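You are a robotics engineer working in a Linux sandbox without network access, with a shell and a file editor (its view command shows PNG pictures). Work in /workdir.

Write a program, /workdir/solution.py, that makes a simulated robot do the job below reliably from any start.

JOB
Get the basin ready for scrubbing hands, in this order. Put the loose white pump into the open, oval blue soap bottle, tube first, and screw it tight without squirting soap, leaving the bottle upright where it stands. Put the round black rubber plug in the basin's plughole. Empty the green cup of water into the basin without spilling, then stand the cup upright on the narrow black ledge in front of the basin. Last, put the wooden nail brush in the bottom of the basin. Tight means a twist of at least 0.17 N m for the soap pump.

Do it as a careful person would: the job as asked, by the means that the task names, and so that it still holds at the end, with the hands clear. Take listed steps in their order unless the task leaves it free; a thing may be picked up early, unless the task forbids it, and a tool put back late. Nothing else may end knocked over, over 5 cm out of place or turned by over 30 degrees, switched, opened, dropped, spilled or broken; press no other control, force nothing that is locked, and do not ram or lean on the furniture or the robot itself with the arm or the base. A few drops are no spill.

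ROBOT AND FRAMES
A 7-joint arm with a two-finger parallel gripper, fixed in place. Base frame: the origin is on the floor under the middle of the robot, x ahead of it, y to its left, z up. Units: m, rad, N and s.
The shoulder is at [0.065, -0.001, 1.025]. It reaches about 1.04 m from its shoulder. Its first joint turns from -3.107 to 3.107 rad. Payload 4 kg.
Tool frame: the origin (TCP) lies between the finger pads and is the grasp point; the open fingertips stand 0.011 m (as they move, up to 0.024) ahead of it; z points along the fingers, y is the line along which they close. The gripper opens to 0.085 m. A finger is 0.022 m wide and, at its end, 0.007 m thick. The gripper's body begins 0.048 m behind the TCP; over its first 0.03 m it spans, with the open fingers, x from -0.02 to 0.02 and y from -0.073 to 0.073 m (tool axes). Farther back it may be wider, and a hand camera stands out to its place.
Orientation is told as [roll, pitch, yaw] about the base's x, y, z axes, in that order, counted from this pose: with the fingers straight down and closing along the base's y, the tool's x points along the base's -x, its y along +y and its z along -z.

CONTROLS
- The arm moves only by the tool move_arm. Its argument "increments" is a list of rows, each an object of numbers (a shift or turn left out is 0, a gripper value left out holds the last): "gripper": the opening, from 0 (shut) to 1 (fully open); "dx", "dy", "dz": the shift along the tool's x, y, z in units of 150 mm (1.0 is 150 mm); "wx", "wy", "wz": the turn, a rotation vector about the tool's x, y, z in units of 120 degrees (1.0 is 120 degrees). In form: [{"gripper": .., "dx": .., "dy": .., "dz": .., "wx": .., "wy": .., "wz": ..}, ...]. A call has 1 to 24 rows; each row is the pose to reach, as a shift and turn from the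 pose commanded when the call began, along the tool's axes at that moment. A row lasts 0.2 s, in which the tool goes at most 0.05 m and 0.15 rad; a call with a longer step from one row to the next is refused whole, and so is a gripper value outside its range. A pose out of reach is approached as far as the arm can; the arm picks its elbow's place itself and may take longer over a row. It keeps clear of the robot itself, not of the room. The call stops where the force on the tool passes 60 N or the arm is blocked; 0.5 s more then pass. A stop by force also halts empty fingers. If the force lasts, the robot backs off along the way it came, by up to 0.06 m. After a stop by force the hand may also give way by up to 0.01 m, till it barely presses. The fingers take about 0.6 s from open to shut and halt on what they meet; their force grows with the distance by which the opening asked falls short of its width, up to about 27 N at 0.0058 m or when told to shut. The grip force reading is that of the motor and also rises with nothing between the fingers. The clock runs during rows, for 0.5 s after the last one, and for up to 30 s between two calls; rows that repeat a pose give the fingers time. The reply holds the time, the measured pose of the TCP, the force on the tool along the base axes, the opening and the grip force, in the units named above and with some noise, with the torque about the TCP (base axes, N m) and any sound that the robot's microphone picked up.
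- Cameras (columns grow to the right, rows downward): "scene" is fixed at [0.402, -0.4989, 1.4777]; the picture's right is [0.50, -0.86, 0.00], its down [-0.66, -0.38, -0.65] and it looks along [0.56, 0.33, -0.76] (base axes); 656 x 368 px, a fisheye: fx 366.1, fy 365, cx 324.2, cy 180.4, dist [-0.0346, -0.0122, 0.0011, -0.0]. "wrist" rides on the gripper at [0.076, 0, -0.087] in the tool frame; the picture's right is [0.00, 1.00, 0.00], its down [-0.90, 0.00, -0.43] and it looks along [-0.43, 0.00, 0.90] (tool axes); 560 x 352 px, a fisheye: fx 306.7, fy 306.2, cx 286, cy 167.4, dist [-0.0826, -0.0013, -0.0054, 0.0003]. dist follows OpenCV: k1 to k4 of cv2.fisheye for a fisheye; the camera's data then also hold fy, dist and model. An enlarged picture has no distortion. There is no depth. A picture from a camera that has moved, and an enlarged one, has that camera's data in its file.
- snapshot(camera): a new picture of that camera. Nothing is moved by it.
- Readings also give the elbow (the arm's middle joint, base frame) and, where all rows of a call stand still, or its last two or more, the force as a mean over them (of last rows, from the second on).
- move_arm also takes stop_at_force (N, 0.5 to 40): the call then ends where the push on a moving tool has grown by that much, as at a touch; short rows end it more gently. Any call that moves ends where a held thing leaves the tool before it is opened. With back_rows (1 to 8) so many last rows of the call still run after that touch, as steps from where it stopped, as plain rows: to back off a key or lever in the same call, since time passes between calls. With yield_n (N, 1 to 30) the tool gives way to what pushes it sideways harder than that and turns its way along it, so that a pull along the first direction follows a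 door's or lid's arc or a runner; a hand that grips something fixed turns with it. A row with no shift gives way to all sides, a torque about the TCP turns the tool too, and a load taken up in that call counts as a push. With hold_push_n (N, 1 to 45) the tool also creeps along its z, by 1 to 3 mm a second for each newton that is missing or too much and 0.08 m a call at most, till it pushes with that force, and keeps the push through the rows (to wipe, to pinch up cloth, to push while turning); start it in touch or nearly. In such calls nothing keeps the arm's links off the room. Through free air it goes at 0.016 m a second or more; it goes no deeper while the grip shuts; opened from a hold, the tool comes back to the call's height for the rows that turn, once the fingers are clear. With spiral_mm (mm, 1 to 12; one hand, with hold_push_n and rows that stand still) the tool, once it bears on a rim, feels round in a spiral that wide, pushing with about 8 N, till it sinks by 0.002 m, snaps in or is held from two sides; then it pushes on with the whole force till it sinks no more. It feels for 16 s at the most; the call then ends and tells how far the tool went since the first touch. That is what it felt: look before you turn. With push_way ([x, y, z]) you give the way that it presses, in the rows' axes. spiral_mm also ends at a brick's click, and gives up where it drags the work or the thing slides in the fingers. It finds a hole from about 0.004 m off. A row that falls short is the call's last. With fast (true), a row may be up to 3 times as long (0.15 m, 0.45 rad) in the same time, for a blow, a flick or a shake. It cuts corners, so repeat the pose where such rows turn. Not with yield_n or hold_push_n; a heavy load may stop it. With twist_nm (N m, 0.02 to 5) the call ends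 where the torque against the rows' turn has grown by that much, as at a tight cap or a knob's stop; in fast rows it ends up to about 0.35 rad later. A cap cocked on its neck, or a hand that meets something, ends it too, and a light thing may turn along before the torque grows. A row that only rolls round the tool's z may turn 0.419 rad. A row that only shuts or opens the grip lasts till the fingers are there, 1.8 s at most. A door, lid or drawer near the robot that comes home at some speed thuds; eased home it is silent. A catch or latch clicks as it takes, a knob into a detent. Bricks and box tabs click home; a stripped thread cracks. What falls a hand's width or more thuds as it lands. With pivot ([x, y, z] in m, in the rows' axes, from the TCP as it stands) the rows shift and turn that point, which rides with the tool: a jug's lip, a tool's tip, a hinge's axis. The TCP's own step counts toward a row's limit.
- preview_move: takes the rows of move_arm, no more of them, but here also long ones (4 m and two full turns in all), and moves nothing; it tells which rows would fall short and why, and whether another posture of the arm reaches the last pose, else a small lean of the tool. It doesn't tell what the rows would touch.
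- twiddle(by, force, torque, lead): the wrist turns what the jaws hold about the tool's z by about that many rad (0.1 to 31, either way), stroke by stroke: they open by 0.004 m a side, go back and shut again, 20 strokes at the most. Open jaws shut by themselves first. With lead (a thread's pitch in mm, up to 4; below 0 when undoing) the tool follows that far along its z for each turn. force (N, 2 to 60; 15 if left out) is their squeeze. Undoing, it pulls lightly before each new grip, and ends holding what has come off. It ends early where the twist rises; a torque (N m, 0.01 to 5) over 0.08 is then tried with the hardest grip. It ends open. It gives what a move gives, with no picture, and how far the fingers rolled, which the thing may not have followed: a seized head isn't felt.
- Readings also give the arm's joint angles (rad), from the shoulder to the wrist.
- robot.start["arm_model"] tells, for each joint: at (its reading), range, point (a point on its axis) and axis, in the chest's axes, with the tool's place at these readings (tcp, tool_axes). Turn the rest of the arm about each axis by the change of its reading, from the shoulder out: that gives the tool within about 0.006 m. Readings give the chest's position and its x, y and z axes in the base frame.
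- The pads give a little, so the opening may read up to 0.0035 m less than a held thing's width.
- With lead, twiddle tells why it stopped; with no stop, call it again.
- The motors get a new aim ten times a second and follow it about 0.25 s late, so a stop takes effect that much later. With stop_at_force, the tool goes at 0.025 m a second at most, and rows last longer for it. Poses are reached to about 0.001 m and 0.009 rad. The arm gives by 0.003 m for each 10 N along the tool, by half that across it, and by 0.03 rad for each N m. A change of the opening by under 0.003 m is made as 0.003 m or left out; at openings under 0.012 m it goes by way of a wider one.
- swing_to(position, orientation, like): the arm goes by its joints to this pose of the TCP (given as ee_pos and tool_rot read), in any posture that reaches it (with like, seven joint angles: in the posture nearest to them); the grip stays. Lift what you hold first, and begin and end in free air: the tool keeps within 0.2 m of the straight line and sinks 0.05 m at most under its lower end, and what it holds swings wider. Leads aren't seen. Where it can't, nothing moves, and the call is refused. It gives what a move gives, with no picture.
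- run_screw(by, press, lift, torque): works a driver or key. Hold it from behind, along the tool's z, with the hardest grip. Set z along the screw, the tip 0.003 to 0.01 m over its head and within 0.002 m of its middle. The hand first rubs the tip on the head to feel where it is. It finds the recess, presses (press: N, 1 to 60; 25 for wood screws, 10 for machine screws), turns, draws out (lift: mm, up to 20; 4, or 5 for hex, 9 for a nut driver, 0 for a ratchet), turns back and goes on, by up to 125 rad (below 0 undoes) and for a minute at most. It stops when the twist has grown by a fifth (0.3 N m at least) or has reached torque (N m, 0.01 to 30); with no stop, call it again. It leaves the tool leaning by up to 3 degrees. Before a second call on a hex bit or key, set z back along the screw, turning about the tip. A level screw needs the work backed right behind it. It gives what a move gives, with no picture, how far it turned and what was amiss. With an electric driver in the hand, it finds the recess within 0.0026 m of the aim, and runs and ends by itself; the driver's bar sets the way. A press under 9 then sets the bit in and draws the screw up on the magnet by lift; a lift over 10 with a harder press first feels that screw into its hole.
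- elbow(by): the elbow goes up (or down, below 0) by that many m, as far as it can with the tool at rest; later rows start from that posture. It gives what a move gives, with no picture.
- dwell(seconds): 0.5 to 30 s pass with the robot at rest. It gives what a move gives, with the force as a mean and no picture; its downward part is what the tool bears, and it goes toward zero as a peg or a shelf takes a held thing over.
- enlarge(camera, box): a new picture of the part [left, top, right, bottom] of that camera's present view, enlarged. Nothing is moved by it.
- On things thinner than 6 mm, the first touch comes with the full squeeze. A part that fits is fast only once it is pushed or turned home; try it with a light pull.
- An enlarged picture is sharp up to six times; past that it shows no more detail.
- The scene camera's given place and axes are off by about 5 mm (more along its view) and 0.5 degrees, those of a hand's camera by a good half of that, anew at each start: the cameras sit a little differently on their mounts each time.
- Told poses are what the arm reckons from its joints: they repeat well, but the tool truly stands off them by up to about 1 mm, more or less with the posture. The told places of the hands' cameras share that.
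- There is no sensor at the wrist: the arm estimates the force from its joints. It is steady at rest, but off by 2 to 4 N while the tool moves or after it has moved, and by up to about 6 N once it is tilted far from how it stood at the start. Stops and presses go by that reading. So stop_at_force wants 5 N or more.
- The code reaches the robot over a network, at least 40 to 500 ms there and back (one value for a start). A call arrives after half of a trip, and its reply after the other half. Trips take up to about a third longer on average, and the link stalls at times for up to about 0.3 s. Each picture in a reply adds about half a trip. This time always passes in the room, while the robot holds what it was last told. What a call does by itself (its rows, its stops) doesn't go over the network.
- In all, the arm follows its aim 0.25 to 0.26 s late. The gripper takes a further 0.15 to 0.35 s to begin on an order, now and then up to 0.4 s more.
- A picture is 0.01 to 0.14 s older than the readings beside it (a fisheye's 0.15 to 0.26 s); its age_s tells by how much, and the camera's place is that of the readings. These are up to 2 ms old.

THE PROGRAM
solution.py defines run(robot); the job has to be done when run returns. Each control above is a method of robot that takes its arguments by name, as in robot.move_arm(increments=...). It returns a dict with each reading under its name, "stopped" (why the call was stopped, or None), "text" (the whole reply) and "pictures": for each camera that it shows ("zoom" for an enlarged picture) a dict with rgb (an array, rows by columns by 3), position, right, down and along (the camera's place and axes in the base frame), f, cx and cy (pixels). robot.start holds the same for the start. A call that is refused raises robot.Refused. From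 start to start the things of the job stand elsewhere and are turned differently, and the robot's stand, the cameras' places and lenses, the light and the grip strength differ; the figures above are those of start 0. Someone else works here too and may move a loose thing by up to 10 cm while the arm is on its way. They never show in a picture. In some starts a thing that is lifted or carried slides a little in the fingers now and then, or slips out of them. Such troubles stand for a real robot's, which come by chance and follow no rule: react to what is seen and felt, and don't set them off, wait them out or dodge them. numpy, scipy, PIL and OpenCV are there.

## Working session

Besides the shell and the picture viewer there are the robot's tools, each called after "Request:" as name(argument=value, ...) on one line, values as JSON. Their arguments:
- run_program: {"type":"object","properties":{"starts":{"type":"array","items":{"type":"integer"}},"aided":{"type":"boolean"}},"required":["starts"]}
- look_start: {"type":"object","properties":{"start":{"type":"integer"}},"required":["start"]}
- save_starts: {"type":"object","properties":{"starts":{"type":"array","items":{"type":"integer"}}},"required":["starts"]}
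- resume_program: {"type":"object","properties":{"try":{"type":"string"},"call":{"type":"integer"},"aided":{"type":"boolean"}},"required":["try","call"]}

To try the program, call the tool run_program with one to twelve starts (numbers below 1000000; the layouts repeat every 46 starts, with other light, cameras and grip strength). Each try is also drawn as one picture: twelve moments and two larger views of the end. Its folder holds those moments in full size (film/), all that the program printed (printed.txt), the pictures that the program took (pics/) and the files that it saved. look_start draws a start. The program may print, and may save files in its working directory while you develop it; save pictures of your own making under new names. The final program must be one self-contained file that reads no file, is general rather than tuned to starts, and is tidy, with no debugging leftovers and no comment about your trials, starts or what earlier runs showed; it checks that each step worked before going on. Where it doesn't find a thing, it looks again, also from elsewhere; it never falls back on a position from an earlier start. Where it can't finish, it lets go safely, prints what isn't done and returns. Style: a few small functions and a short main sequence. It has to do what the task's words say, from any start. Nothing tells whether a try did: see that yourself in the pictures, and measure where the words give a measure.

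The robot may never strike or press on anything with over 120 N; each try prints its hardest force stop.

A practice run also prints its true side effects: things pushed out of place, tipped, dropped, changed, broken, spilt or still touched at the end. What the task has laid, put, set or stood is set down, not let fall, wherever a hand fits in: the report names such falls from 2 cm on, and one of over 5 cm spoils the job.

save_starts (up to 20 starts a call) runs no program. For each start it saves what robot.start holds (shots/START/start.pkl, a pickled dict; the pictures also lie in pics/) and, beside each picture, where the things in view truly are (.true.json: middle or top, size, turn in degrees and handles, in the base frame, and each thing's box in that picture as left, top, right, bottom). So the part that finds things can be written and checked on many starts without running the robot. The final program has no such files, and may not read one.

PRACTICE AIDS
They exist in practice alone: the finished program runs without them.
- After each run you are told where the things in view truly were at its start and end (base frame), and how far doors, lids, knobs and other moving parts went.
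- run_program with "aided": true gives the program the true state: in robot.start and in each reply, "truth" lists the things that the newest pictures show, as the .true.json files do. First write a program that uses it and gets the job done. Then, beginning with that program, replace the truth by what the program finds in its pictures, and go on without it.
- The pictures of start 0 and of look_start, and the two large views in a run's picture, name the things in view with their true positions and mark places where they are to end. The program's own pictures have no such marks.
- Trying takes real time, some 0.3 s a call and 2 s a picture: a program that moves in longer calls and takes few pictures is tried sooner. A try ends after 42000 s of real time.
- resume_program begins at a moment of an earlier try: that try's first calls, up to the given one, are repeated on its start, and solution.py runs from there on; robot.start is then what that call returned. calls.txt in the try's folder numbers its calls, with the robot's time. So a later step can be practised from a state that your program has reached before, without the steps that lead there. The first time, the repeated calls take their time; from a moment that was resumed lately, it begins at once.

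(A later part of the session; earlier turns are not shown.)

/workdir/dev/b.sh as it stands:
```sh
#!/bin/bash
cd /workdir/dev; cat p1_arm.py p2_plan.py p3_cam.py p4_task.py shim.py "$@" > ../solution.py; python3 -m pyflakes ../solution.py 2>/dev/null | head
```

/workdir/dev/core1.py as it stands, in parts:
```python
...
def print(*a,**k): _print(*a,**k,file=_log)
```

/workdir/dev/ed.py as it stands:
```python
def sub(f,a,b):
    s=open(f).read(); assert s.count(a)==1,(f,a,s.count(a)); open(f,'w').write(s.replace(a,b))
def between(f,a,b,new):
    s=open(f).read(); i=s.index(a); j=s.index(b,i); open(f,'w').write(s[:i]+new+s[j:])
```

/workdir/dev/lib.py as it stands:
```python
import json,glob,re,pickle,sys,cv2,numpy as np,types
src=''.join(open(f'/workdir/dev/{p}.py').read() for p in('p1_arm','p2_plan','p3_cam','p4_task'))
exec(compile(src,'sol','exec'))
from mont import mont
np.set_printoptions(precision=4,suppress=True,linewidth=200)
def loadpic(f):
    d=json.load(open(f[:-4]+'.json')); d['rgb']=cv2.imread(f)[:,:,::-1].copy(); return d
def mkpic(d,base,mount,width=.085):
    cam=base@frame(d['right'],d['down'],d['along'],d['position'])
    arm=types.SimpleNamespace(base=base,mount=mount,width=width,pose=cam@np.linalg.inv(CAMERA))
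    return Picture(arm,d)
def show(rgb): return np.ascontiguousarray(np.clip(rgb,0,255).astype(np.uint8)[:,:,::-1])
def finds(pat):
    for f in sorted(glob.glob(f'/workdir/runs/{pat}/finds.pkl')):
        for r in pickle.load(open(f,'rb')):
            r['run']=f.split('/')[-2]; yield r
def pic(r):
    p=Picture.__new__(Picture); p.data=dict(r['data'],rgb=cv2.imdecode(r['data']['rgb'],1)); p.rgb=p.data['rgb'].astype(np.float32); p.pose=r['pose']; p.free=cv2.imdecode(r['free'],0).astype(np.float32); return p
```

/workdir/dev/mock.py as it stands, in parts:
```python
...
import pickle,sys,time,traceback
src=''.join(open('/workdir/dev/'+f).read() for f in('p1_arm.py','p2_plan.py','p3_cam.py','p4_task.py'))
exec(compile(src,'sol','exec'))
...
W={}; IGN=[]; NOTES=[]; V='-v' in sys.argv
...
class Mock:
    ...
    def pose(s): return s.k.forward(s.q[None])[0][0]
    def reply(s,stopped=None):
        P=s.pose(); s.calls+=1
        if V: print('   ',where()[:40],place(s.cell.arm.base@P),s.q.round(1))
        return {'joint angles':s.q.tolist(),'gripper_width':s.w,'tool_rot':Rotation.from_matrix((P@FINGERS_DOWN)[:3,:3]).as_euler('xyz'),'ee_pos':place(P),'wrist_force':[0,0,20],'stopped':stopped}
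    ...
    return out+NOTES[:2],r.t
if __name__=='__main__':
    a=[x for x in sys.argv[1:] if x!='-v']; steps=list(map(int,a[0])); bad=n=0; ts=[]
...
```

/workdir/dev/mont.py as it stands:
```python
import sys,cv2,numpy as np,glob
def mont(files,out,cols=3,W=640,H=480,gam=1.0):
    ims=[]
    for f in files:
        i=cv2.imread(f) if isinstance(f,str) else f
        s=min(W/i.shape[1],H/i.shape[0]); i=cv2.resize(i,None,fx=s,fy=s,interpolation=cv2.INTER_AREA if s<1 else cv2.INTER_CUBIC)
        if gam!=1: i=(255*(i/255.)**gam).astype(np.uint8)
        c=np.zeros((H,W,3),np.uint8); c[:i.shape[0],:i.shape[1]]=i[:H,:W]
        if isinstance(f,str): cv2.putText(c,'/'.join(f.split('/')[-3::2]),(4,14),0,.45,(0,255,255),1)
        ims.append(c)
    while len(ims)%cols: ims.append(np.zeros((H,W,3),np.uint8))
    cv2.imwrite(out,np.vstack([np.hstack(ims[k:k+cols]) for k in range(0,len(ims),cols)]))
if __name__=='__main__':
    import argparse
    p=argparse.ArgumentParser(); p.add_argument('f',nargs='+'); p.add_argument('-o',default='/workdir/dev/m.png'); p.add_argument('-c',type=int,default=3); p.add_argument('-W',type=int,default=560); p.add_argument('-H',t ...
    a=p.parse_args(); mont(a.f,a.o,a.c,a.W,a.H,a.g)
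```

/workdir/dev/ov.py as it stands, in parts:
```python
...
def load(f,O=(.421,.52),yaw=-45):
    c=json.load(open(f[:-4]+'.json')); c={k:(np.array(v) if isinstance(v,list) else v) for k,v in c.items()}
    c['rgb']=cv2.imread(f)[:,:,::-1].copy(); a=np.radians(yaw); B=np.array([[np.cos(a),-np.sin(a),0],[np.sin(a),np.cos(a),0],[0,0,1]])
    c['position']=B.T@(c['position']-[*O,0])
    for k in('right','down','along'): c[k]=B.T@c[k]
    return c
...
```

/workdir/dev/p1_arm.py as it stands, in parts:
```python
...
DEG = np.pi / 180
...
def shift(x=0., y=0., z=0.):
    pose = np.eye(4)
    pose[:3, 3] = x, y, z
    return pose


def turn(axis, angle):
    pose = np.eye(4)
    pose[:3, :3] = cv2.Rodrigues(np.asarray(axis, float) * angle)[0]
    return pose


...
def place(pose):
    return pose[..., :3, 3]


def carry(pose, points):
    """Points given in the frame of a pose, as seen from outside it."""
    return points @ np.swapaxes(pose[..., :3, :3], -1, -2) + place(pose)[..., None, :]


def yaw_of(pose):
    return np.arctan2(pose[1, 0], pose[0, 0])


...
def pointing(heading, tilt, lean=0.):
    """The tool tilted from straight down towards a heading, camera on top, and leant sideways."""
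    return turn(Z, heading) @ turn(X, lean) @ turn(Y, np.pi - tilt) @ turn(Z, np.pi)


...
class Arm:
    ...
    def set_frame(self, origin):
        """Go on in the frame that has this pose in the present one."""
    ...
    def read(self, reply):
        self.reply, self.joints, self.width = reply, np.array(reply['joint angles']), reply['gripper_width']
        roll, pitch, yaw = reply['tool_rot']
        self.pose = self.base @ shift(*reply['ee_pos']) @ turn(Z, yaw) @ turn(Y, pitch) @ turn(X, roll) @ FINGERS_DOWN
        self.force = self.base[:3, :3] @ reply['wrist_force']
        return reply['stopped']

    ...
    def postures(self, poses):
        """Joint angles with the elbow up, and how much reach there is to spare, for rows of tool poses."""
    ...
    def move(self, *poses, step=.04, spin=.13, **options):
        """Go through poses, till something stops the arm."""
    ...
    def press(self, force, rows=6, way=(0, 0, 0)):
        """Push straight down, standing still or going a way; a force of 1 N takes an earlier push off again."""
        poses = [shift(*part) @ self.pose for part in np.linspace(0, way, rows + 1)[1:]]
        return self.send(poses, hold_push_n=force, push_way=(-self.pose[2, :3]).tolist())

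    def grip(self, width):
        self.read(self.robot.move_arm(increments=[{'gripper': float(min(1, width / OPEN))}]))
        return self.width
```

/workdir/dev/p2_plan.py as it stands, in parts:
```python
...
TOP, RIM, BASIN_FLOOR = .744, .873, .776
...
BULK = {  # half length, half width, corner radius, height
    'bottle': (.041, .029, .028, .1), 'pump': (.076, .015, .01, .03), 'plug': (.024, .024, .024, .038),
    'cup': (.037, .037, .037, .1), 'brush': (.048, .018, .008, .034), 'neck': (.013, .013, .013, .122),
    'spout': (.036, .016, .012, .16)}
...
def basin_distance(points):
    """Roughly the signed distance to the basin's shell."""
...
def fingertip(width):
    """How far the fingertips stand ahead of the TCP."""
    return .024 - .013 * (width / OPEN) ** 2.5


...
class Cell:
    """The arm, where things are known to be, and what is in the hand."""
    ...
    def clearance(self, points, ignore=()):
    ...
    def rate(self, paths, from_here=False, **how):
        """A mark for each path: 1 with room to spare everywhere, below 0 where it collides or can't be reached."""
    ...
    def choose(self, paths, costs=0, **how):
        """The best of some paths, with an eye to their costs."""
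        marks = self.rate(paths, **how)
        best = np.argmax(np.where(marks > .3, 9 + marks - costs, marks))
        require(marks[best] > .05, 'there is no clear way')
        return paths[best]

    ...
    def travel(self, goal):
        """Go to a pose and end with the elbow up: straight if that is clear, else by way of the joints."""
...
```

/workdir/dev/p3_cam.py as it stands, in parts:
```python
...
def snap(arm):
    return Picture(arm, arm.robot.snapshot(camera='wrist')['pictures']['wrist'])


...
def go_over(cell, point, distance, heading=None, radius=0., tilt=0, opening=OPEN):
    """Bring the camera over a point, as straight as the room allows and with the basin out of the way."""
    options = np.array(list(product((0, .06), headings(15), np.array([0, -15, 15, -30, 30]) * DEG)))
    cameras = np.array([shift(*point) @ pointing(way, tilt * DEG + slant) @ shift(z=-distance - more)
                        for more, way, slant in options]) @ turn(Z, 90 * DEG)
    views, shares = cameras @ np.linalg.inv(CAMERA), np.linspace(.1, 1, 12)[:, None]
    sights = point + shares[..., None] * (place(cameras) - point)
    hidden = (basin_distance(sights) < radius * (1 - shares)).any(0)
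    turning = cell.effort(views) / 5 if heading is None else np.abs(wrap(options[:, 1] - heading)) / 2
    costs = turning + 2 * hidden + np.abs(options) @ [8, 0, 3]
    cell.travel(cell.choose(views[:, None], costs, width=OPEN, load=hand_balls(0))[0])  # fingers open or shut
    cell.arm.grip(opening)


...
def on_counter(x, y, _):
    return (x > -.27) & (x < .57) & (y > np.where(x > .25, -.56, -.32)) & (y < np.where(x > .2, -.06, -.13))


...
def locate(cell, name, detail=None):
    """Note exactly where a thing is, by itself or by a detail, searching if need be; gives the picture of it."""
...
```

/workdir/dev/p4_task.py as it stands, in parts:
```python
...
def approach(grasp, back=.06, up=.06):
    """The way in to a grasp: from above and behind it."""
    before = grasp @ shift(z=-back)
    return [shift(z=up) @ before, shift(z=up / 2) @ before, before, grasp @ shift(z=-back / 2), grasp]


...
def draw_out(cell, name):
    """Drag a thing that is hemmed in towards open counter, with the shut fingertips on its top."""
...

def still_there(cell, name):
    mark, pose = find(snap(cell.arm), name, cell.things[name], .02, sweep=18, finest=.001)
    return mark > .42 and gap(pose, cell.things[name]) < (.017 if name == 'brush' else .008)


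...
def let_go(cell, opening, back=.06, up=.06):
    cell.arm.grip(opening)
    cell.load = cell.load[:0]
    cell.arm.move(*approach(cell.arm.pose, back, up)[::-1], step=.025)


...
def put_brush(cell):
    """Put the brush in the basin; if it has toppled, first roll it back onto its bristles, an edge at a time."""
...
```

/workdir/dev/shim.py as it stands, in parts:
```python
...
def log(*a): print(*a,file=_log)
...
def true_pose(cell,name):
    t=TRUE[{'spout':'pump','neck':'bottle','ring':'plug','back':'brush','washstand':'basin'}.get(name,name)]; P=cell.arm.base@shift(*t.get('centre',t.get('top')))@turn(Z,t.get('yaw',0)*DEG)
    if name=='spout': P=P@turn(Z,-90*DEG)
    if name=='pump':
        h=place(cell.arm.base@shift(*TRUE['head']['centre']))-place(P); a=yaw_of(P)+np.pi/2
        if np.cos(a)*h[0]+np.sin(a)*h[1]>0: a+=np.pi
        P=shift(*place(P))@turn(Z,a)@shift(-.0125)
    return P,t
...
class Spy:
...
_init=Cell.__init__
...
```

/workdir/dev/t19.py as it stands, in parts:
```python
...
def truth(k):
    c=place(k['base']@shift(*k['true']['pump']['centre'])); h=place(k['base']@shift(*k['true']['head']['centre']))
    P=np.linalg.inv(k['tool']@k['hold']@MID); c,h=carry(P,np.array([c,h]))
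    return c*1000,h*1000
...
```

View /workdir/dev/o.png

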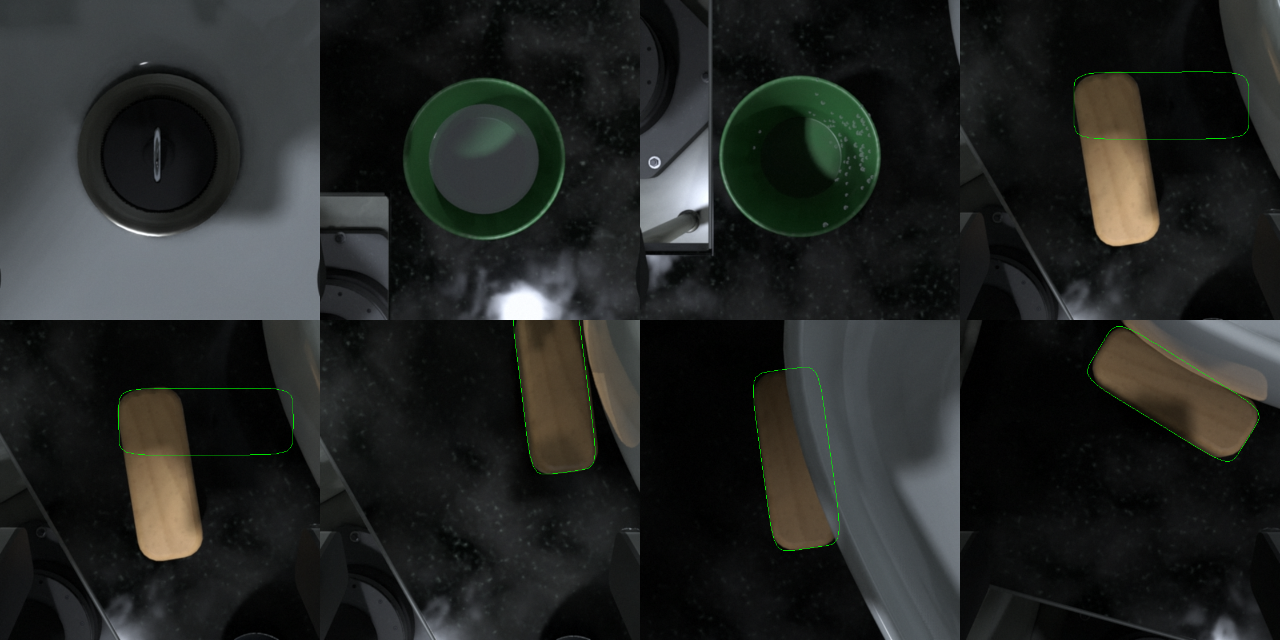

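```bash
cd /workdir/dev && cat > mkres2.py <<'E'
# mkres2.py run_dir first_step "x,y,yaw" "dict of things" : state from the true basin place
import sys,glob
from lib import *
d,step,b,th=sys.argv[1:5]; x,y,yaw=eval(b)
s=pickle.load(open('/workdir/shots/%d/start.pkl'%(int(d.split('start')[1])%46),'rb'))
lens={a:b for a,b in json.load(open(sorted(glob.glob(f'/workdir/runs/{d}/pics/*wrist.json'))[0])).items() if a in('f','fy','cx','cy','dist','model')}
things={'plughole':shift(.003,-.006,.772),**eval(th)}
st=dict(base=np.linalg.inv(shift(x,y)@turn(Z,yaw*DEG)).tolist(),mount=np.eye(4).tolist(),things={n:p.tolist() for n,p in things.items()},model=s['arm_model'],lens=lens)
open('xr.py','w').write(f'''
array=np.array; ST={st!r}
STEPS=STEPS[{step}:]
_spy=Spy.__init__
def spy(s,r):
    _spy(s,r); s.start=dict(r.start,arm_model=ST['model'],pictures=dict(wrist=dict(ST['lens'],rgb=np.zeros((352,560,3)))))
Spy.__init__=spy
def init(self,robot):
    _init(self,robot); CELL[:]=[self]; self.arm.set_frame(np.linalg.inv(ST['base'])); self.arm.mount=np.array(ST['mount']); self.things.update({{n:np.array(p) for n,p in ST['things'].items()}})
Cell.__init__=init
''')
E
python3 mkres2.py 079_start1029 5 ".457,.485,-45" "dict(plug=shift(.003,-.006,.772),cup=shift(.2,-.245,TOP),bottle=shift(.013,-.25,TOP),spout=shift(.013,-.25,TOP)@turn(Z,-1.5),brush=shift(-.159,-.169,TOP))"
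cat >> xr.py <<'E'
def once(cell):
    locate(cell,'brush'); draw_out(cell,'brush'); locate(cell,'brush')
STEPS=[(once,[],'x')]
E
./b.sh xr.py
```

```text
(no output)
```

Request:
resume_program(try="079_start1029", call=258, aided=true)

```text
start 1029: the program ran to its end; ended at 537 s after 35 calls; force stops 0; side effects: none; picture: runs/081_start1029/film.png
truly, at the start (base frame, m): blue soap bottle middle [0.289, 0.299, 0.805], turned -51.0 degrees; rubber basin plug middle [0.446, 0.206, 0.763], turned 83.0 degrees; plughole top [0.454, 0.479, 0.772], turned -45.0 degrees; plastic cup middle [0.49, 0.053, 0.794], turned 69.0 degrees; white basin middle [0.457, 0.485, 0.808], turned -45.0 degrees; basin ledge top [0.284, 0.313, 0.744], turned -45.0 degrees; nail brush middle [0.199, 0.418, 0.761], turned -66.0 degrees; basin top [0.457, 0.485, 0.78], turned -45.0 degrees; tap knob middle [0.532, 0.555, 1.034], turned to 0.0 degrees (shut 0.0, open 90.0); soap pump middle [0.335, 0.285, 0.758], turned 26.0 degrees; soap pump head middle [0.364, 0.208, 0.755], slid to -0.0 (shut 0.0, open 0.011)
truly, at the end (base frame, m): blue soap bottle middle [0.297, 0.304, 0.805], turned -38.0 degrees; rubber basin plug middle [0.454, 0.479, 0.791], turned 90.0 degrees; plughole top [0.454, 0.479, 0.772], turned -45.0 degrees; plastic cup middle [0.425, 0.169, 0.794], turned 98.0 degrees; white basin middle [0.457, 0.485, 0.808], turned -45.0 degrees; nail brush middle [0.234, 0.474, 0.761], turned -66.0 degrees; basin top [0.457, 0.485, 0.78], turned -45.0 degrees; soap pump head middle [0.29, 0.299, 0.895], slid to -0.0 (shut 0.0, open 0.011); soap pump middle [0.297, 0.304, 0.813], turned -51.0 degrees; tap knob middle [0.532, 0.555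, 1.034], turned to 0.0 degrees (shut 0.0, open 90.0)
truly, parts that move: tap knob turns from 0 (shut) to 90 (open) degrees: 0 at the start, 0 to 0 on the way, 0 at the end; soap pump head slides from 0 (shut) to 11 (open) mm: -0 at the start, -0 to 0.6 on the way, -0 at the end; spare pump head slides from 0 (shut) to 11 (open) mm: -0 at the start, -0 to -0 on the way, -0 at the end
```

```bash
cd /workdir/runs/081_start1029 && cut -c1-260 log.txt; ls pics film
```

```text
m set_frame<__init__<__init_ 466.9 [0.206  0.3869 0.8763] q [ 1.   0.4  0.   2.2 -0.9  0.4  1.7] F [ 1.  0. -1.] w 0.0853 0.1 ['2.27 times; it has an f, cx and cy of its own']
m set_frame<init 466.9 [-0.1081 -0.2469  0.8763] q [ 1.   0.4  0.   2.2 -0.9  0.4  1.7] F [ 0.  1. -1.] w 0.0853 0.1 ['2.27 times; it has an f, cx and cy of its own']
===== once [0. 0. 0.]
m reach<travel<go_over<look_ 468.5 [-0.1079 -0.2471  0.9701] q [ 1.1  0.2  0.2  2.1 -0.6  0.7  1.3] F [-0.  1. -2.] w 0.0853 0.1 
m swing<travel<go_over<look_ 470.1 [-0.1286 -0.1769  0.9698] q [ 1.   0.4  0.1  1.8 -0.6  0.9  1.5] F [ 1. -0. -1.] w 0.0853 0.0 
m reach<travel<go_over<look_ 470.9 [-0.1295 -0.177   0.9376] q [ 0.9  0.4  0.   1.8 -0.6  0.8  1.6] F [-1. -0. -1.] w 0.0853 0.1 
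m grip<go_over<look_at<locat 471.8 [-0.129  -0.1773  0.9371] q [ 0.9  0.4  0.   1.8 -0.6  0.8  1.6] F [-1. -1. -1.] w 0.0853 0.2 
  f look_at<locate<once brush 0.51 [-0.1592 -0.1675] -23 off 1.5 err [-2.9  1.5] 1  z 0.761 tilt 0 @None 0.5s
m grip<draw_out<once 474.2 [-0.129  -0.1773  0.9372] q [ 0.9  0.4  0.   1.8 -0.6  0.8  1.6] F [-1. -1. -1.] w 0.0 16.3 
m reach<travel<draw_out<once 476.7 [-0.0808 -0.1776  1.1099] q [ 0.9  0.2  0.1  1.5 -0.5  1.3  1.4] F [-1. -0. -1.] w 0.0 16.8 
m swing<travel<draw_out<once 482.5 [-0.0802 -0.214   1.1095] q [ 1.1 -0.1 -0.1  1.9  0.2  0.7 -0.3] F [-0. -1.  0.] w 0.0 15.8 
m reach<travel<draw_out<once 484.9 [-0.1519 -0.2144  0.9197] q [ 1.4  0.3 -0.   2.2  1.3  0.3 -1.7] F [-0. -1. -0.] w 0.0 16.5 
m draw_out<once 491.1 [-0.1566 -0.1815  0.8098] q [ 1.2  0.6 -0.2  2.2  2.2  0.4 -2.6] F [ 1. -1.  0.] w 0.0 16.7 
m press<draw_out<once 494.1 [-0.1563 -0.1825  0.8037] q [ 1.2  0.7 -0.2  2.2  2.3  0.5 -2.6] F [ 1. -3.  9.] w 0.0 11.1 
m press<draw_out<once 496.8 [-0.1654 -0.2312  0.7824] q [ 1.3  0.7 -0.3  2.3  2.3  0.7 -2.8] F [-0. -1.  1.] w 0.0 16.6 
m press<draw_out<once 498.6 [-0.1648 -0.2309  0.7824] q [ 1.3  0.7 -0.3  2.3  2.3  0.7 -2.8] F [ 1. -1.  1.] w 0.0 16.5 
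m grip<let_go<draw_out<once 499.5 [-0.1648 -0.2309  0.7824] q [ 1.3  0.7 -0.3  2.3  2.3  0.7 -2.8] F [ 1. -1.  1.] w 0.0 16.8 
m let_go<draw_out<once 502.0 [-0.1589 -0.2641  0.8907] q [ 1.5  0.3 -0.1  2.4  1.6  0.4 -2.2] F [ 1. -0.  0.] w 0.0 17.0 
m reach<travel<go_over<look_ 505.4 [ 0.0211 -0.2652  1.1101] q [ 1.4 -0.3  0.4  2.1  0.2  0.8 -0.1] F [ 0. -0.  0.] w 0.0 16.0 
m swing<travel<go_over<look_ 508.3 [ 0.0204 -0.2473  1.1098] q [ 0.6 -0.1 -0.2  1.9 -0.2  1.   0.3] F [-0. -1. -1.] w 0.0 16.2 
m reach<travel<go_over<look_ 510.8 [-0.1604 -0.2476  0.8773] q [ 1.5  0.3  0.1  2.2  0.7  0.2 -1. ] F [-0. -1.  0.] w 0.0 16.4 
m grip<go_over<look_at<locat 512.4 [-0.1607 -0.2477  0.8771] q [ 1.5  0.3  0.1  2.2  0.7  0.2 -1. ] F [ 0. -1. -0.] w 0.0853 0.0 
  f look_at<locate<once brush 0.19 [-0.1477 -0.1841] 20 off 38.5 err [  2.2 -18.7] 41  z 0.761 tilt 0 @None 0.4s
m reach<travel<go_over<surve 515.8 [ 0.0209 -0.247   1.1103] q [ 0.8 -0.1  0.   1.9 -0.1  1.   0.3] F [ 0. -1. -1.] w 0.0853 0.2 
m swing<travel<go_over<surve 517.7 [ 0.1709 -0.2722  1.1092] q [ 0.5 -0.1  0.1  1.7 -0.1  1.2  0.4] F [ 1. -1.  1.] w 0.0853 0.1 
m reach<travel<go_over<surve 518.7 [ 0.1698 -0.2719  1.0831] q [ 0.5 -0.   0.   1.8 -0.1  1.1  0.4] F [-1.  1.  1.] w 0.0853 0.2 
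m grip<go_over<survey<locate 520.5 [ 0.1698 -0.2719  1.0834] q [ 0.5 -0.   0.   1.8 -0.1  1.1  0.4] F [-1.  0. -0.] w 0.0 17.0 
  f survey<locate<once brush 0.55 [-0.1387 -0.1636] -18 off 323.7 err [11.2  1.8] 3  z 0.761 tilt 0 @None 0.6s
m swing<travel<go_over<look_ 524.6 [-0.1116 -0.1788  0.9698] q [ 0.9  0.3 -0.1  1.9 -0.5  0.7  1.2] F [ 0. -0.  1.] w 0.0 16.8 
m reach<travel<go_over<look_ 525.6 [-0.1116 -0.1802  0.9365] q [ 0.9  0.3 -0.   1.9 -0.6  0.6  1.3] F [ 0.  0. -0.] w 0.0 16.8 
m grip<go_over<look_at<locat 527.3 [-0.1117 -0.1802  0.9364] q [ 0.9  0.3 -0.   1.9 -0.6  0.6  1.3] F [ 0. -0. -0.] w 0.0853 0.0 
  f look_at<locate<once brush 0.37 [-0.152  -0.1627] -21 off 13.4 err [-2.1  2.7] 0  z 0.761 tilt 0 @None 0.4s
m reach<travel<go_over<look_ 528.9 [-0.1264 -0.1826  0.9364] q [ 0.9  0.3 -0.   1.9 -0.6  0.6  1.3] F [0. 1. 0.] w 0.0853 0.0 
m grip<go_over<look_at<locat 529.7 [-0.1264 -0.1826  0.9366] q [ 0.9  0.3 -0.   1.9 -0.6  0.6  1.3] F [0. 2. 0.] w 0.0853 0.1 
  f look_at<locate<once brush 0.41 [-0.152  -0.1631] -21 off 4.4 err [-2.1  2.4] 0  z 0.761 tilt 0 @None 0.4s
m swing<travel<go_over<surve 533.7 [ 0.1704 -0.272   1.0827] q [ 0.5 -0.   0.1  1.8 -0.1  1.1  0.4] F [-0. -0. -0.] w 0.0853 0.0 
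m grip<go_over<survey 536.2 [ 0.1708 -0.2721  1.0829] q [ 0.5 -0.   0.1  1.8 -0.1  1.1  0.4] F [-0. -0.  0.] w 0.0 16.5 
film:
00_0s.png
01_35s.png
02_59s.png
03_88s.png
04_120s.png
05_150s.png
06_178s.png
07_224s.png
08_284s.png
09_353s.png
10_437s.png
11_537s.png

pics:
299_zoom.json
299_zoom.png
304_zoom.json
304_zoom.png
320_zoom.json
320_zoom.png
326_wrist.json
326_wrist.png
330_zoom.json
330_zoom.png
333_zoom.json
333_zoom.png
336_wrist.json
336_wrist.png
```

```bash
cd /workdir/dev && python3 - <<'E'
s=open('xr.py').read().split('def once')[0]; open('xr0.py','w').write(s)
open('xr.py','w').write(s+'''
def tr(cell,tag):
    snap(cell.arm); T,t=true_pose(cell,'brush'); a=cell.arm
    tips=carry(a.pose,np.array([(x,0,.024) for x in(-.011,.011)])); 
    log('  T',tag,place(T),'yaw %.0f'%(yaw_of(T)/DEG),'tilt',t.get('tilt'),'edge',tips[np.argmin(tips[:,2])],'z',a.pose[:3,2])
def draw_out(cell, name):
    arm, top = cell.arm, place(cell.things[name]) + Z * BULK[name][-1]
    ends = top + np.array([turn(Z, heading)[:3, 0] * .05 for heading in headings(20)])
    end = ends[np.argmax(cell.clearance(ends + Z * .06, [name]) - ~on_counter(ends[:, 0], ends[:, 1] - .07, 0))]
    hands = [shift(z=.008) @ pointing(heading, tilt) @ shift(.011 * np.sign(tilt), 0, -fingertip(0))
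             for heading in headings(20) for tilt in (0, .3, .6, .8)]
    paths = [[*approach(shift(*top) @ hand), shift(*end) @ hand] for hand in hands]
    log(cell.rate(paths,width=0,ignore=[name]).reshape(-1,4).round(1).T)
    path = cell.choose(paths, width=0, ignore=[name])
    arm.grip(0)
    cell.travel(path[0])
    if not arm.move(*path[1:-1], step=.025, stop_at_force=12):
        tr(cell,'over')
        arm.press(8, rows=12); tr(cell,'pressed')
        for _ in range(4):
            arm.press(8, rows=4, way=(end - top)/4); tr(cell,'drag')
        arm.press(1)
        cell.things[name] = shift(*end - top) @ cell.things[name]
    let_go(cell, 0)
def once(cell):
    cell.things['brush']=shift(-.1565,-.169,TOP)@turn(Z,-22*DEG); draw_out(cell,'brush'); tr(cell,'end')
STEPS=[(once,[],'x')]
''')
E
./b.sh xr.py; python3 - <<'E'
import sys; sys.path.insert(0,'/workdir/dev')
from lib import *
print(pointing(0,.6).round(2))
E
```

```text
[[ 0.83  0.    0.56  0.  ]
 [ 0.   -1.    0.    0.  ]
 [ 0.56  0.   -0.83  0.  ]
 [ 0.    0.    0.    1.  ]]
```

Request:
resume_program(try="079_start1029", call=258, aided=true)

```text
start 1029: the program ran to its end; ended at 480 s after 12 calls; force stops 0; side effects: none; picture: runs/082_start1029/film.png
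truly, at the start (base frame, m): blue soap bottle middle [0.289, 0.299, 0.805], turned -51.0 degrees; rubber basin plug middle [0.446, 0.206, 0.763], turned 83.0 degrees; plughole top [0.454, 0.479, 0.772], turned -45.0 degrees; plastic cup middle [0.49, 0.053, 0.794], turned 69.0 degrees; white basin middle [0.457, 0.485, 0.808], turned -45.0 degrees; basin ledge top [0.284, 0.313, 0.744], turned -45.0 degrees; nail brush middle [0.199, 0.418, 0.761], turned -66.0 degrees; basin top [0.457, 0.485, 0.78], turned -45.0 degrees; tap knob middle [0.532, 0.555, 1.034], turned to 0.0 degrees (shut 0.0, open 90.0); soap pump middle [0.335, 0.285, 0.758], turned 26.0 degrees; soap pump head middle [0.364, 0.208, 0.755], slid to -0.0 (shut 0.0, open 0.011)
truly, at the end (base frame, m): blue soap bottle middle [0.297, 0.304, 0.805], turned -38.0 degrees; rubber basin plug middle [0.454, 0.479, 0.791], turned 90.0 degrees; plughole top [0.454, 0.479, 0.772], turned -45.0 degrees; plastic cup middle [0.425, 0.169, 0.794], turned 98.0 degrees; white basin middle [0.457, 0.485, 0.808], turned -45.0 degrees; nail brush middle [0.227, 0.476, 0.761], turned -68.0 degrees; basin top [0.457, 0.485, 0.78], turned -45.0 degrees; soap pump head middle [0.29, 0.299, 0.895], slid to -0.0 (shut 0.0, open 0.011); soap pump middle [0.297, 0.304, 0.813], turned -51.0 degrees; tap knob middle [0.532, 0.555, 1.034], turned to 0.0 degrees (shut 0.0, open 90.0)
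truly, parts that move: tap knob turns from 0 (shut) to 90 (open) degrees: 0 at the start, 0 to 0 on the way, 0 at the end; soap pump head slides from 0 (shut) to 11 (open) mm: -0 at the start, -0 to -0 on the way, -0 at the end
once: there is no clear way
once: there is no clear way
once: there is no clear way
once: there is no clear way
Not done: x
```

```bash
cd /workdir/runs/082_start1029 && grep -v '^m .*\(reach\|swing\|set_frame\|grip\)' log.txt | cut -c1-220
```

```text
===== once [0. 0. 0.]
[[-0.8 -0.8 -0.8 -0.8 -0.7 -0.7 -0.8 -0.8 -0.8 -0.8 -0.8 -0.8 -0.8 -0.7 -0.7 -0.8 -0.8 -0.8]
 [-3.3 -3.4 -3.9 -2.8 -1.4 -0.6 -0.7 -0.8 -0.8 -0.8 -0.8 -0.8 -0.7 -0.8 -1.4 -2.8 -3.9 -3.4]
 [-6.2 -5.7 -4.2 -1.9 -0.4 -0.1 -1.4 -0.8 -1.  -0.8 -0.8 -0.7 -0.8 -0.8 -0.8 -2.5 -4.2 -5.7]
 [-8.6 -8.  -6.1 -3.2 -0.1 -0.1 -0.2 -0.7 -0.9 -1.2 -1.  -1.2 -2.2 -1.4 -1.6 -4.2 -6.2 -8. ]]
!! there is no clear way choose<draw_out<once
m press<free_hand 468.3 [-0.1074 -0.2461  0.8731] q [ 1.   0.4  0.   2.2 -1.   0.4  1.7] F [-0. -0. -2.] w 0.0853 0.2 
m let_go<free_hand 471.1 [-0.0948 -0.254   1.0036] q [ 1.1  0.1  0.2  2.  -0.5  0.8  1.2] F [-1. -1. -1.] w 0.0853 0.1 
[[-0.8 -0.8 -0.8 -0.8 -0.7 -0.7 -0.8 -0.8 -0.8 -0.8 -0.8 -0.8 -0.8 -0.7 -0.7 -0.8 -0.8 -0.8]
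 [-3.3 -3.4 -3.9 -2.8 -1.4 -0.6 -0.7 -0.8 -0.8 -0.8 -0.8 -0.8 -0.7 -0.8 -1.4 -2.8 -3.9 -3.4]
 [-6.2 -5.7 -4.2 -1.9 -0.4 -0.1 -1.4 -0.8 -1.  -0.8 -0.8 -0.7 -0.8 -0.8 -0.8 -2.5 -4.2 -5.7]
 [-8.6 -8.  -6.1 -3.2 -0.1 -0.1 -0.2 -0.7 -0.9 -1.2 -1.  -1.2 -2.2 -1.4 -1.6 -4.2 -6.2 -8. ]]
!! there is no clear way choose<draw_out<once
m press<free_hand 472.4 [-0.0948 -0.2541  1.0007] q [ 1.1  0.1  0.1  2.  -0.5  0.8  1.3] F [ 0. -1. -2.] w 0.0853 0.1 
m let_go<free_hand 474.1 [-0.0948 -0.2541  1.0009] q [ 1.1  0.1  0.1  2.  -0.5  0.8  1.3] F [ 0. -1. -2.] w 0.0853 0.0 
[[-0.8 -0.8 -0.8 -0.8 -0.7 -0.7 -0.8 -0.8 -0.8 -0.8 -0.8 -0.8 -0.8 -0.7 -0.7 -0.8 -0.8 -0.8]
 [-3.3 -3.4 -3.9 -2.8 -1.4 -0.6 -0.7 -0.8 -0.8 -0.8 -0.8 -0.8 -0.7 -0.8 -1.4 -2.8 -3.9 -3.4]
 [-6.2 -5.7 -4.2 -1.9 -0.4 -0.1 -1.4 -0.8 -1.  -0.8 -0.8 -0.7 -0.8 -0.8 -0.8 -2.5 -4.2 -5.7]
 [-8.6 -8.  -6.1 -3.2 -0.1 -0.1 -0.2 -0.7 -0.9 -1.2 -1.  -1.2 -2.2 -1.4 -1.6 -4.2 -6.2 -8. ]]
!! there is no clear way choose<draw_out<once
m press<free_hand 475.4 [-0.095  -0.2539  0.9969] q [ 1.   0.1  0.1  2.  -0.5  0.8  1.3] F [-1.  1. -1.] w 0.0853 0.0 
m let_go<free_hand 477.1 [-0.0949 -0.2543  1.002 ] q [ 1.   0.1  0.1  2.  -0.5  0.8  1.2] F [-1.  2. -2.] w 0.0853 0.1 
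[[-0.8 -0.8 -0.8 -0.8 -0.7 -0.7 -0.8 -0.8 -0.8 -0.8 -0.8 -0.8 -0.8 -0.7 -0.7 -0.8 -0.8 -0.8]
 [-3.3 -3.4 -3.9 -2.8 -1.4 -0.6 -0.7 -0.8 -0.8 -0.8 -0.8 -0.8 -0.7 -0.8 -1.4 -2.8 -3.9 -3.4]
 [-6.2 -5.7 -4.2 -1.9 -0.4 -0.1 -1.4 -0.8 -1.  -0.8 -0.8 -0.7 -0.8 -0.8 -0.8 -2.5 -4.2 -5.7]
 [-8.6 -8.  -6.1 -3.2 -0.1 -0.1 -0.2 -0.7 -0.9 -1.2 -1.  -1.2 -2.2 -1.4 -1.6 -4.2 -6.2 -8. ]]
!! there is no clear way choose<draw_out<once
m press<free_hand 478.5 [-0.0949 -0.254   0.9986] q [ 1.   0.1  0.1  2.  -0.5  0.8  1.3] F [-2.  2. -1.] w 0.0853 0.1 
m let_go<free_hand 480.2 [-0.0945 -0.2545  1.0004] q [ 1.   0.1  0.1  2.  -0.5  0.8  1.3] F [-1.  1. -1.] w 0.0853 0.1 
```

```bash
cd /workdir/dev && sed -i "s/    path = cell.choose(paths, width=0, ignore=\[name\])/    path = paths[np.argmax(cell.rate(paths, width=0, ignore=[name]))]/; /log(cell.rate/d" xr.py && ./b.sh xr.py
```

```text
(no output)
```

Request:
resume_program(try="079_start1029", call=258, aided=true)

```text
start 1029: the program ran to its end; ended at 517 s after 36 calls; force stops 0; side effects: nail brush tipped; picture: runs/083_start1029/film.png
truly, at the start (base frame, m): blue soap bottle middle [0.289, 0.299, 0.805], turned -51.0 degrees; rubber basin plug middle [0.446, 0.206, 0.763], turned 83.0 degrees; plughole top [0.454, 0.479, 0.772], turned -45.0 degrees; plastic cup middle [0.49, 0.053, 0.794], turned 69.0 degrees; white basin middle [0.457, 0.485, 0.808], turned -45.0 degrees; basin ledge top [0.284, 0.313, 0.744], turned -45.0 degrees; nail brush middle [0.199, 0.418, 0.761], turned -66.0 degrees; basin top [0.457, 0.485, 0.78], turned -45.0 degrees; tap knob middle [0.532, 0.555, 1.034], turned to 0.0 degrees (shut 0.0, open 90.0); soap pump middle [0.335, 0.285, 0.758], turned 26.0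 degrees; soap pump head middle [0.364, 0.208, 0.755], slid to -0.0 (shut 0.0, open 0.011)
truly, at the end (base frame, m): blue soap bottle middle [0.297, 0.304, 0.805], turned -38.0 degrees; rubber basin plug middle [0.454, 0.479, 0.791], turned 90.0 degrees; plughole top [0.454, 0.479, 0.772], turned -45.0 degrees; plastic cup middle [0.425, 0.169, 0.794], turned 98.0 degrees; white basin middle [0.457, 0.485, 0.808], turned -45.0 degrees; nail brush middle [0.207, 0.462, 0.761], turned -59.0 degrees; basin top [0.457, 0.485, 0.78], turned -45.0 degrees; soap pump head middle [0.29, 0.299, 0.895], slid to -0.0 (shut 0.0, open 0.011); soap pump middle [0.297, 0.304, 0.813], turned -51.0 degrees; tap knob middle [0.532, 0.555, 1.034], turned to 0.0 degrees (shut 0.0, open 90.0)
truly, parts that move: tap knob turns from 0 (shut) to 90 (open) degrees: 0 at the start, 0 to 0 on the way, 0 at the end; soap pump head slides from 0 (shut) to 11 (open) mm: -0 at the start, -0 to -0 on the way, -0 at the end
```

```bash
cd /workdir/runs/083_start1029 && grep -v '^m .*\(reach\|swing\|set_frame\|grip\)' log.txt | cut -c1-220; ls pics
```

```text
===== once [0. 0. 0.]
!! refused swing_to it found no way there; nothing moved {'position': array([0.184, 0.446, 0.912]), 'orientation': array([ 0.   ,  0.8  , -2.531]), 'like': array([ 1.762,  0.44 ,  0.   ,  2.207,  1.459,  0.72 , -2.425])}
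!! refused swing_to it found no way there; nothing moved {'position': array([0.184, 0.446, 0.912]), 'orientation': array([ 0.   ,  0.8  , -2.531]), 'like': array([ 1.762,  0.44 ,  0.   ,  2.207,  1.459,  0.72 , -2.425])}
!! refused swing_to it found no way there; nothing moved {'position': array([0.18 , 0.448, 0.911]), 'orientation': array([ 0.006,  0.799, -2.528]), 'like': array([ 1.693,  0.447, -0.086,  2.208,  1.475,  0.757, -2.433])}
!! refused swing_to it found no way there; nothing moved {'position': array([0.18 , 0.448, 0.911]), 'orientation': array([ 0.006,  0.799, -2.528]), 'like': array([ 1.693,  0.447, -0.086,  2.208,  1.475,  0.757, -2.433])}
!! refused swing_to it found no way there; nothing moved {'position': array([0.184, 0.446, 0.912]), 'orientation': array([ 0.   ,  0.8  , -2.531]), 'like': array([ 1.762,  0.44 ,  0.   ,  2.207,  1.459,  0.72 , -2.425])}
!! refused swing_to it found no way there; nothing moved {'position': array([0.179, 0.448, 0.912]), 'orientation': array([ 0.005,  0.798, -2.528]), 'like': array([ 1.693,  0.446, -0.088,  2.207,  1.472,  0.758, -2.43 ])}
!! refused swing_to it found no way there; nothing moved {'position': array([0.184, 0.446, 0.912]), 'orientation': array([ 0.   ,  0.8  , -2.531]), 'like': array([ 1.762,  0.44 ,  0.   ,  2.207,  1.459,  0.72 , -2.425])}
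m draw_out<once 492.4 [-0.1585 -0.1782  0.81  ] q [ 1.6  0.8 -0.1  2.2  1.9  0.8 -2.9] F [ 1. -3.  0.] w 0.0 16.2 
  T over [-0.1563 -0.169   0.761 ] yaw -23 tilt 0 edge [-0.1569 -0.1688  0.7854] z [ 0.1245  0.7072 -0.696 ]
m press<draw_out<once 495.7 [-0.1578 -0.1776  0.8024] q [ 1.5  0.8 -0.1  2.2  1.9  0.8 -2.9] F [ 1. -3.  7.] w 0.0 11.2 
  T pressed [-0.157  -0.1683  0.761 ] yaw -23 tilt 0 edge [-0.1562 -0.1681  0.7778] z [ 0.1262  0.7104 -0.6924]
m press<draw_out<once 497.4 [-0.1595 -0.1865  0.8023] q [ 1.6  0.8 -0.1  2.2  1.9  0.8 -2.9] F [ 3.  2. 10.] w 0.0 11.4 
  T drag [-0.1584 -0.1768  0.761 ] yaw -18 tilt 0 edge [-0.1578 -0.1767  0.7778] z [ 0.1249  0.717  -0.6858]
m press<draw_out<once 499.1 [-0.1638 -0.2     0.8054] q [ 1.6  0.8 -0.2  2.2  1.9  0.9 -2.9] F [-0. -1. 12.] w 0.0 16.0 
  T drag [-0.1605 -0.1846  0.765 ] yaw -18 tilt 23 edge [-0.1622 -0.1902  0.7809] z [ 0.1248  0.717  -0.6858]
m press<draw_out<once 500.8 [-0.1647 -0.2145  0.8007] q [ 1.6  0.8 -0.2  2.3  1.9  0.9 -2.9] F [ 1. -4.  3.] w 0.0 16.5 
  T drag [-0.1598 -0.1895  0.765 ] yaw -15 tilt 52 edge [-0.163  -0.205   0.7761] z [ 0.1257  0.7084 -0.6945]
m press<draw_out<once 502.5 [-0.1676 -0.2275  0.7949] q [ 1.6  0.8 -0.2  2.3  1.9  0.9 -3. ] F [ 1. -4.  3.] w 0.0 16.7 
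  T drag [-0.1612 -0.1952  0.764 ] yaw -15 tilt 65 edge [-0.1659 -0.218   0.7704] z [ 0.1257  0.7112 -0.6917]
m press<draw_out<once 504.5 [-0.1672 -0.227   0.7935] q [ 1.6  0.8 -0.2  2.3  1.9  0.9 -3. ] F [ 1. -1. -0.] w 0.0 16.3 
m let_go<draw_out<once 507.0 [-0.1742 -0.27    0.8947] q [ 1.6  0.5 -0.4  2.3  1.5  0.9 -2.6] F [ 1. -2. -1.] w 0.0 16.0 
  T end [-0.1605 -0.193   0.761 ] yaw -14 tilt 77 edge [-0.1726 -0.2605  0.8701] z [ 0.1235  0.7074 -0.696 ]
300_zoom.json
300_zoom.png
319_wrist.json
319_wrist.png
321_wrist.json
321_wrist.png
323_wrist.json
323_wrist.png
325_wrist.json
325_wrist.png
327_wrist.json
327_wrist.png
329_wrist.json
329_wrist.png
333_wrist.json
333_wrist.png
337_wrist.json
337_wrist.png
```

```bash
cd /workdir/dev && python3 - <<'E'
from ed import *
between('p4_task.py','def draw_out(cell, name):','def still_there(cell, name):','''def draw_out(cell, name):
    """Drag a thing that is hemmed in towards open counter by its top, zigzagging lengthwise so that it doesn't tip."""
    arm, top = cell.arm, cell.things[name] @ shift(z=BULK[name][-1])
    ends = place(top) + np.array([turn(Z, heading)[:3, 0] * .04 for heading in headings(20)])
    marks = cell.clearance(ends + Z * .06, [name]) - ~on_counter(ends[:, 0], ends[:, 1] - .07, 0)
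    way = ends[np.argmax(marks)] - place(top)
    options = np.array(list(product((0, .022, -.022), headings(20), (0, .3, .6, .8), (0, .006))))
    hands = [shift(*place(top @ shift(along, 0, .01))) @ pointing(heading, tilt)
             @ shift(.011 * np.sign(tilt) - short, 0, -fingertip(0)) for along, heading, tilt, short in options]
    paths = [[*approach(hand), shift(*way) @ hand] for hand in hands]
    path = cell.choose(paths, costs=np.abs(options) @ [5, 0, .2, 40], width=0, ignore=[name])
    arm.grip(0)
    cell.travel(path[0])
    if not arm.move(*path[1:-1], step=.025, stop_at_force=12):
        arm.press(8, rows=12)
        for side in (1, -1, -1, 1) * 2:
            arm.press(8, rows=4, way=way / 8 + side * top[:3, 0] * .015)
        arm.press(1)
        cell.things[name] = shift(*way) @ cell.things[name]
    let_go(cell, 0)


''')
sub('p3_cam.py','''    hidden = (basin_distance(sights) < radius * (1 - shares)).any(0)
''','''    hidden = np.maximum(radius * (1 - shares) - basin_distance(sights), 0).sum(0)
''')
sub('p3_cam.py','costs = turning + 2 * hidden + np.abs','costs = turning + 2 * (hidden > 0) + 15 * hidden + np.abs')
E
cat > t70.py <<'E'
exec(open('mock.py').read().split("if __name__")[0])
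stands={}
for i in range(46):
    b=truth(i)['white basin']; stands.setdefault((round(b['centre'][0],2),round(b['centre'][1],2),b['yaw']),i)
part=int(sys.argv[1])
spots=[(-.19,-.155,-33),(-.157,-.169,-22),(-.125,-.176,-17),(-.1,-.178,-3),(-.06,-.18,0),(.1,-.178,3),(.157,-.169,22),(.2,-.148,40),(.235,-.11,65),(-.14,-.19,-50),(-.14,-.19,20)]
for key,n in list(stands.items())[part::4]:
    out=[]
    for x,y,a in spots:
        r=Mock(n); c=r.cell=Cell(r); arm=c.arm; b=truth(n)['white basin']; arm.set_frame(shift(*b['centre'][:2])@turn(Z,b['yaw']*DEG))
        r.q=arm.postures((shift(0,-.124,1.11)@pointing(np.pi/2,.6))[None])[0][0]; arm.read(r.reply()); W.clear(); NOTES.clear()
        W['brush']=shift(x,y,TOP)@turn(Z,a*DEG); W['top']=0
        c.things.update(plughole=shift(.003,-.006,.772),plug=shift(.003,-.006,.772),cup=shift(.19,-.265,TOP),bottle=shift(.013,-.25,TOP),spout=shift(.013,-.25,TOP),brush=W['brush'])
        try: put_brush(c); e=''
        except Trouble as t: e='F:'+str(t)[9:20]
        out.append('%d%s%s%s'%(NOTES.count('drawn'),e,'' if r.low[0]>-.002 else ' r%.0f'%(r.low[0]*1e3),' S' if any('SHORT' in k for k in NOTES) else ''))
    print(key,' | '.join(out),flush=True)
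E
export OMP_NUM_THREADS=1; (python3 t70.py 0 > a0.txt 2>&1 & python3 t70.py 1 > a1.txt 2>&1; wait); cat a0.txt a1.txt
```

```text
(0.53, 0.56, -45.0) 1 r-8 | 1 r-6 | 1 | 1 | 1 | 0F:no clear wa | 1 r-6 | 1 | 1 r-7 | 0 | 0
(0.49, 0.52, -45.0) 1F:no clear wa r-3 | 1 r-6 | 1 | 1 r-5 | 1 r-4 | 0F:no clear wa | 2 r-6 | 1 | 1 r-7 | 0 r-11 | 0
(0.46, 0.56, -45.0) 1 r-7 | 1 r-10 | 1 r-8 | 1 r-9 | 1 r-8 | 0F:no clear wa | 2 r-6 | 1 | 1 r-7 | 0 | 0
(0.53, 0.63, -45.0) 1 r-8 | 1 | 1 | 1 | 1 | 0F:no clear wa | 1 r-6 | 1 | 1 r-7 | 0 | 0
(0.42, 0.52, -45.0) 1 r-9 | 1 r-9 | 1 r-6 | 1 r-15 | 1 r-14 | 0F:no clear wa | 2 r-6 | 1 r-12 | 1 r-7 | 0 | 0 r-4
(0.46, 0.63, -45.0) 1 r-3 | 1 | 1 r-7 | 1 | 1 | 0F:no clear wa | 1F:no clear wa r-6 | 1 | 1 r-7 | 0 r-13 | 0 r-13
(0.46, 0.48, -45.0) 1 r-5 | 1 | 1 r-3 | 1 r-7 | 1 r-12 | 0F:no clear wa | 2 r-6 | 1 | 1 r-7 | 0 | 0
```

```bash
cd /workdir/dev && sed -i "s/' r%.0f'%(r.low\[0\]\*1e3)/' r%.0f %s'%(r.low[0]*1e3,r.low[1][:34])/; s/\[part::4\]/[part:part+1]/" t70.py; export OMP_NUM_THREADS=1; (python3 t70.py 1 > a0.txt 2>&1 & python3 t70.py 8 > a1.txt 2>&1; wait); cat a0.txt a1.txt | tr '|' '\n'
```

```text
(0.42, 0.52, -45.0) 1 r-9 draw_out<draw_out<take<take 
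 1 r-9 reach<travel<go_over<look_at 
 1 r-6 lift<move_brush<put_brush 
 1 r-15 reach<travel<go_over<look_at 
 1 r-14 reach<travel<go_over<look_at 
 0F:no clear wa 
 2 r-6 draw_out<draw_out<take<take 
 1 r-12 draw_out<draw_out<take<take 
 1 r-7 draw_out<draw_out<take<take 
 0 
 0 r-4 lift<move_brush<put_brush
(0.46, 0.56, -45.0) 1 r-7 reach<travel<go_over<look_at 
 1 r-10 reach<travel<go_over<look_at 
 1 r-8 reach<travel<go_over<look_at 
 1 r-9 reach<travel<go_over<look_at 
 1 r-8 reach<travel<go_over<look_at 
 0F:no clear wa 
 2 r-6 draw_out<draw_out<take<take 
 1 
 1 r-7 draw_out<draw_out<take<take 
 0 
 0
```

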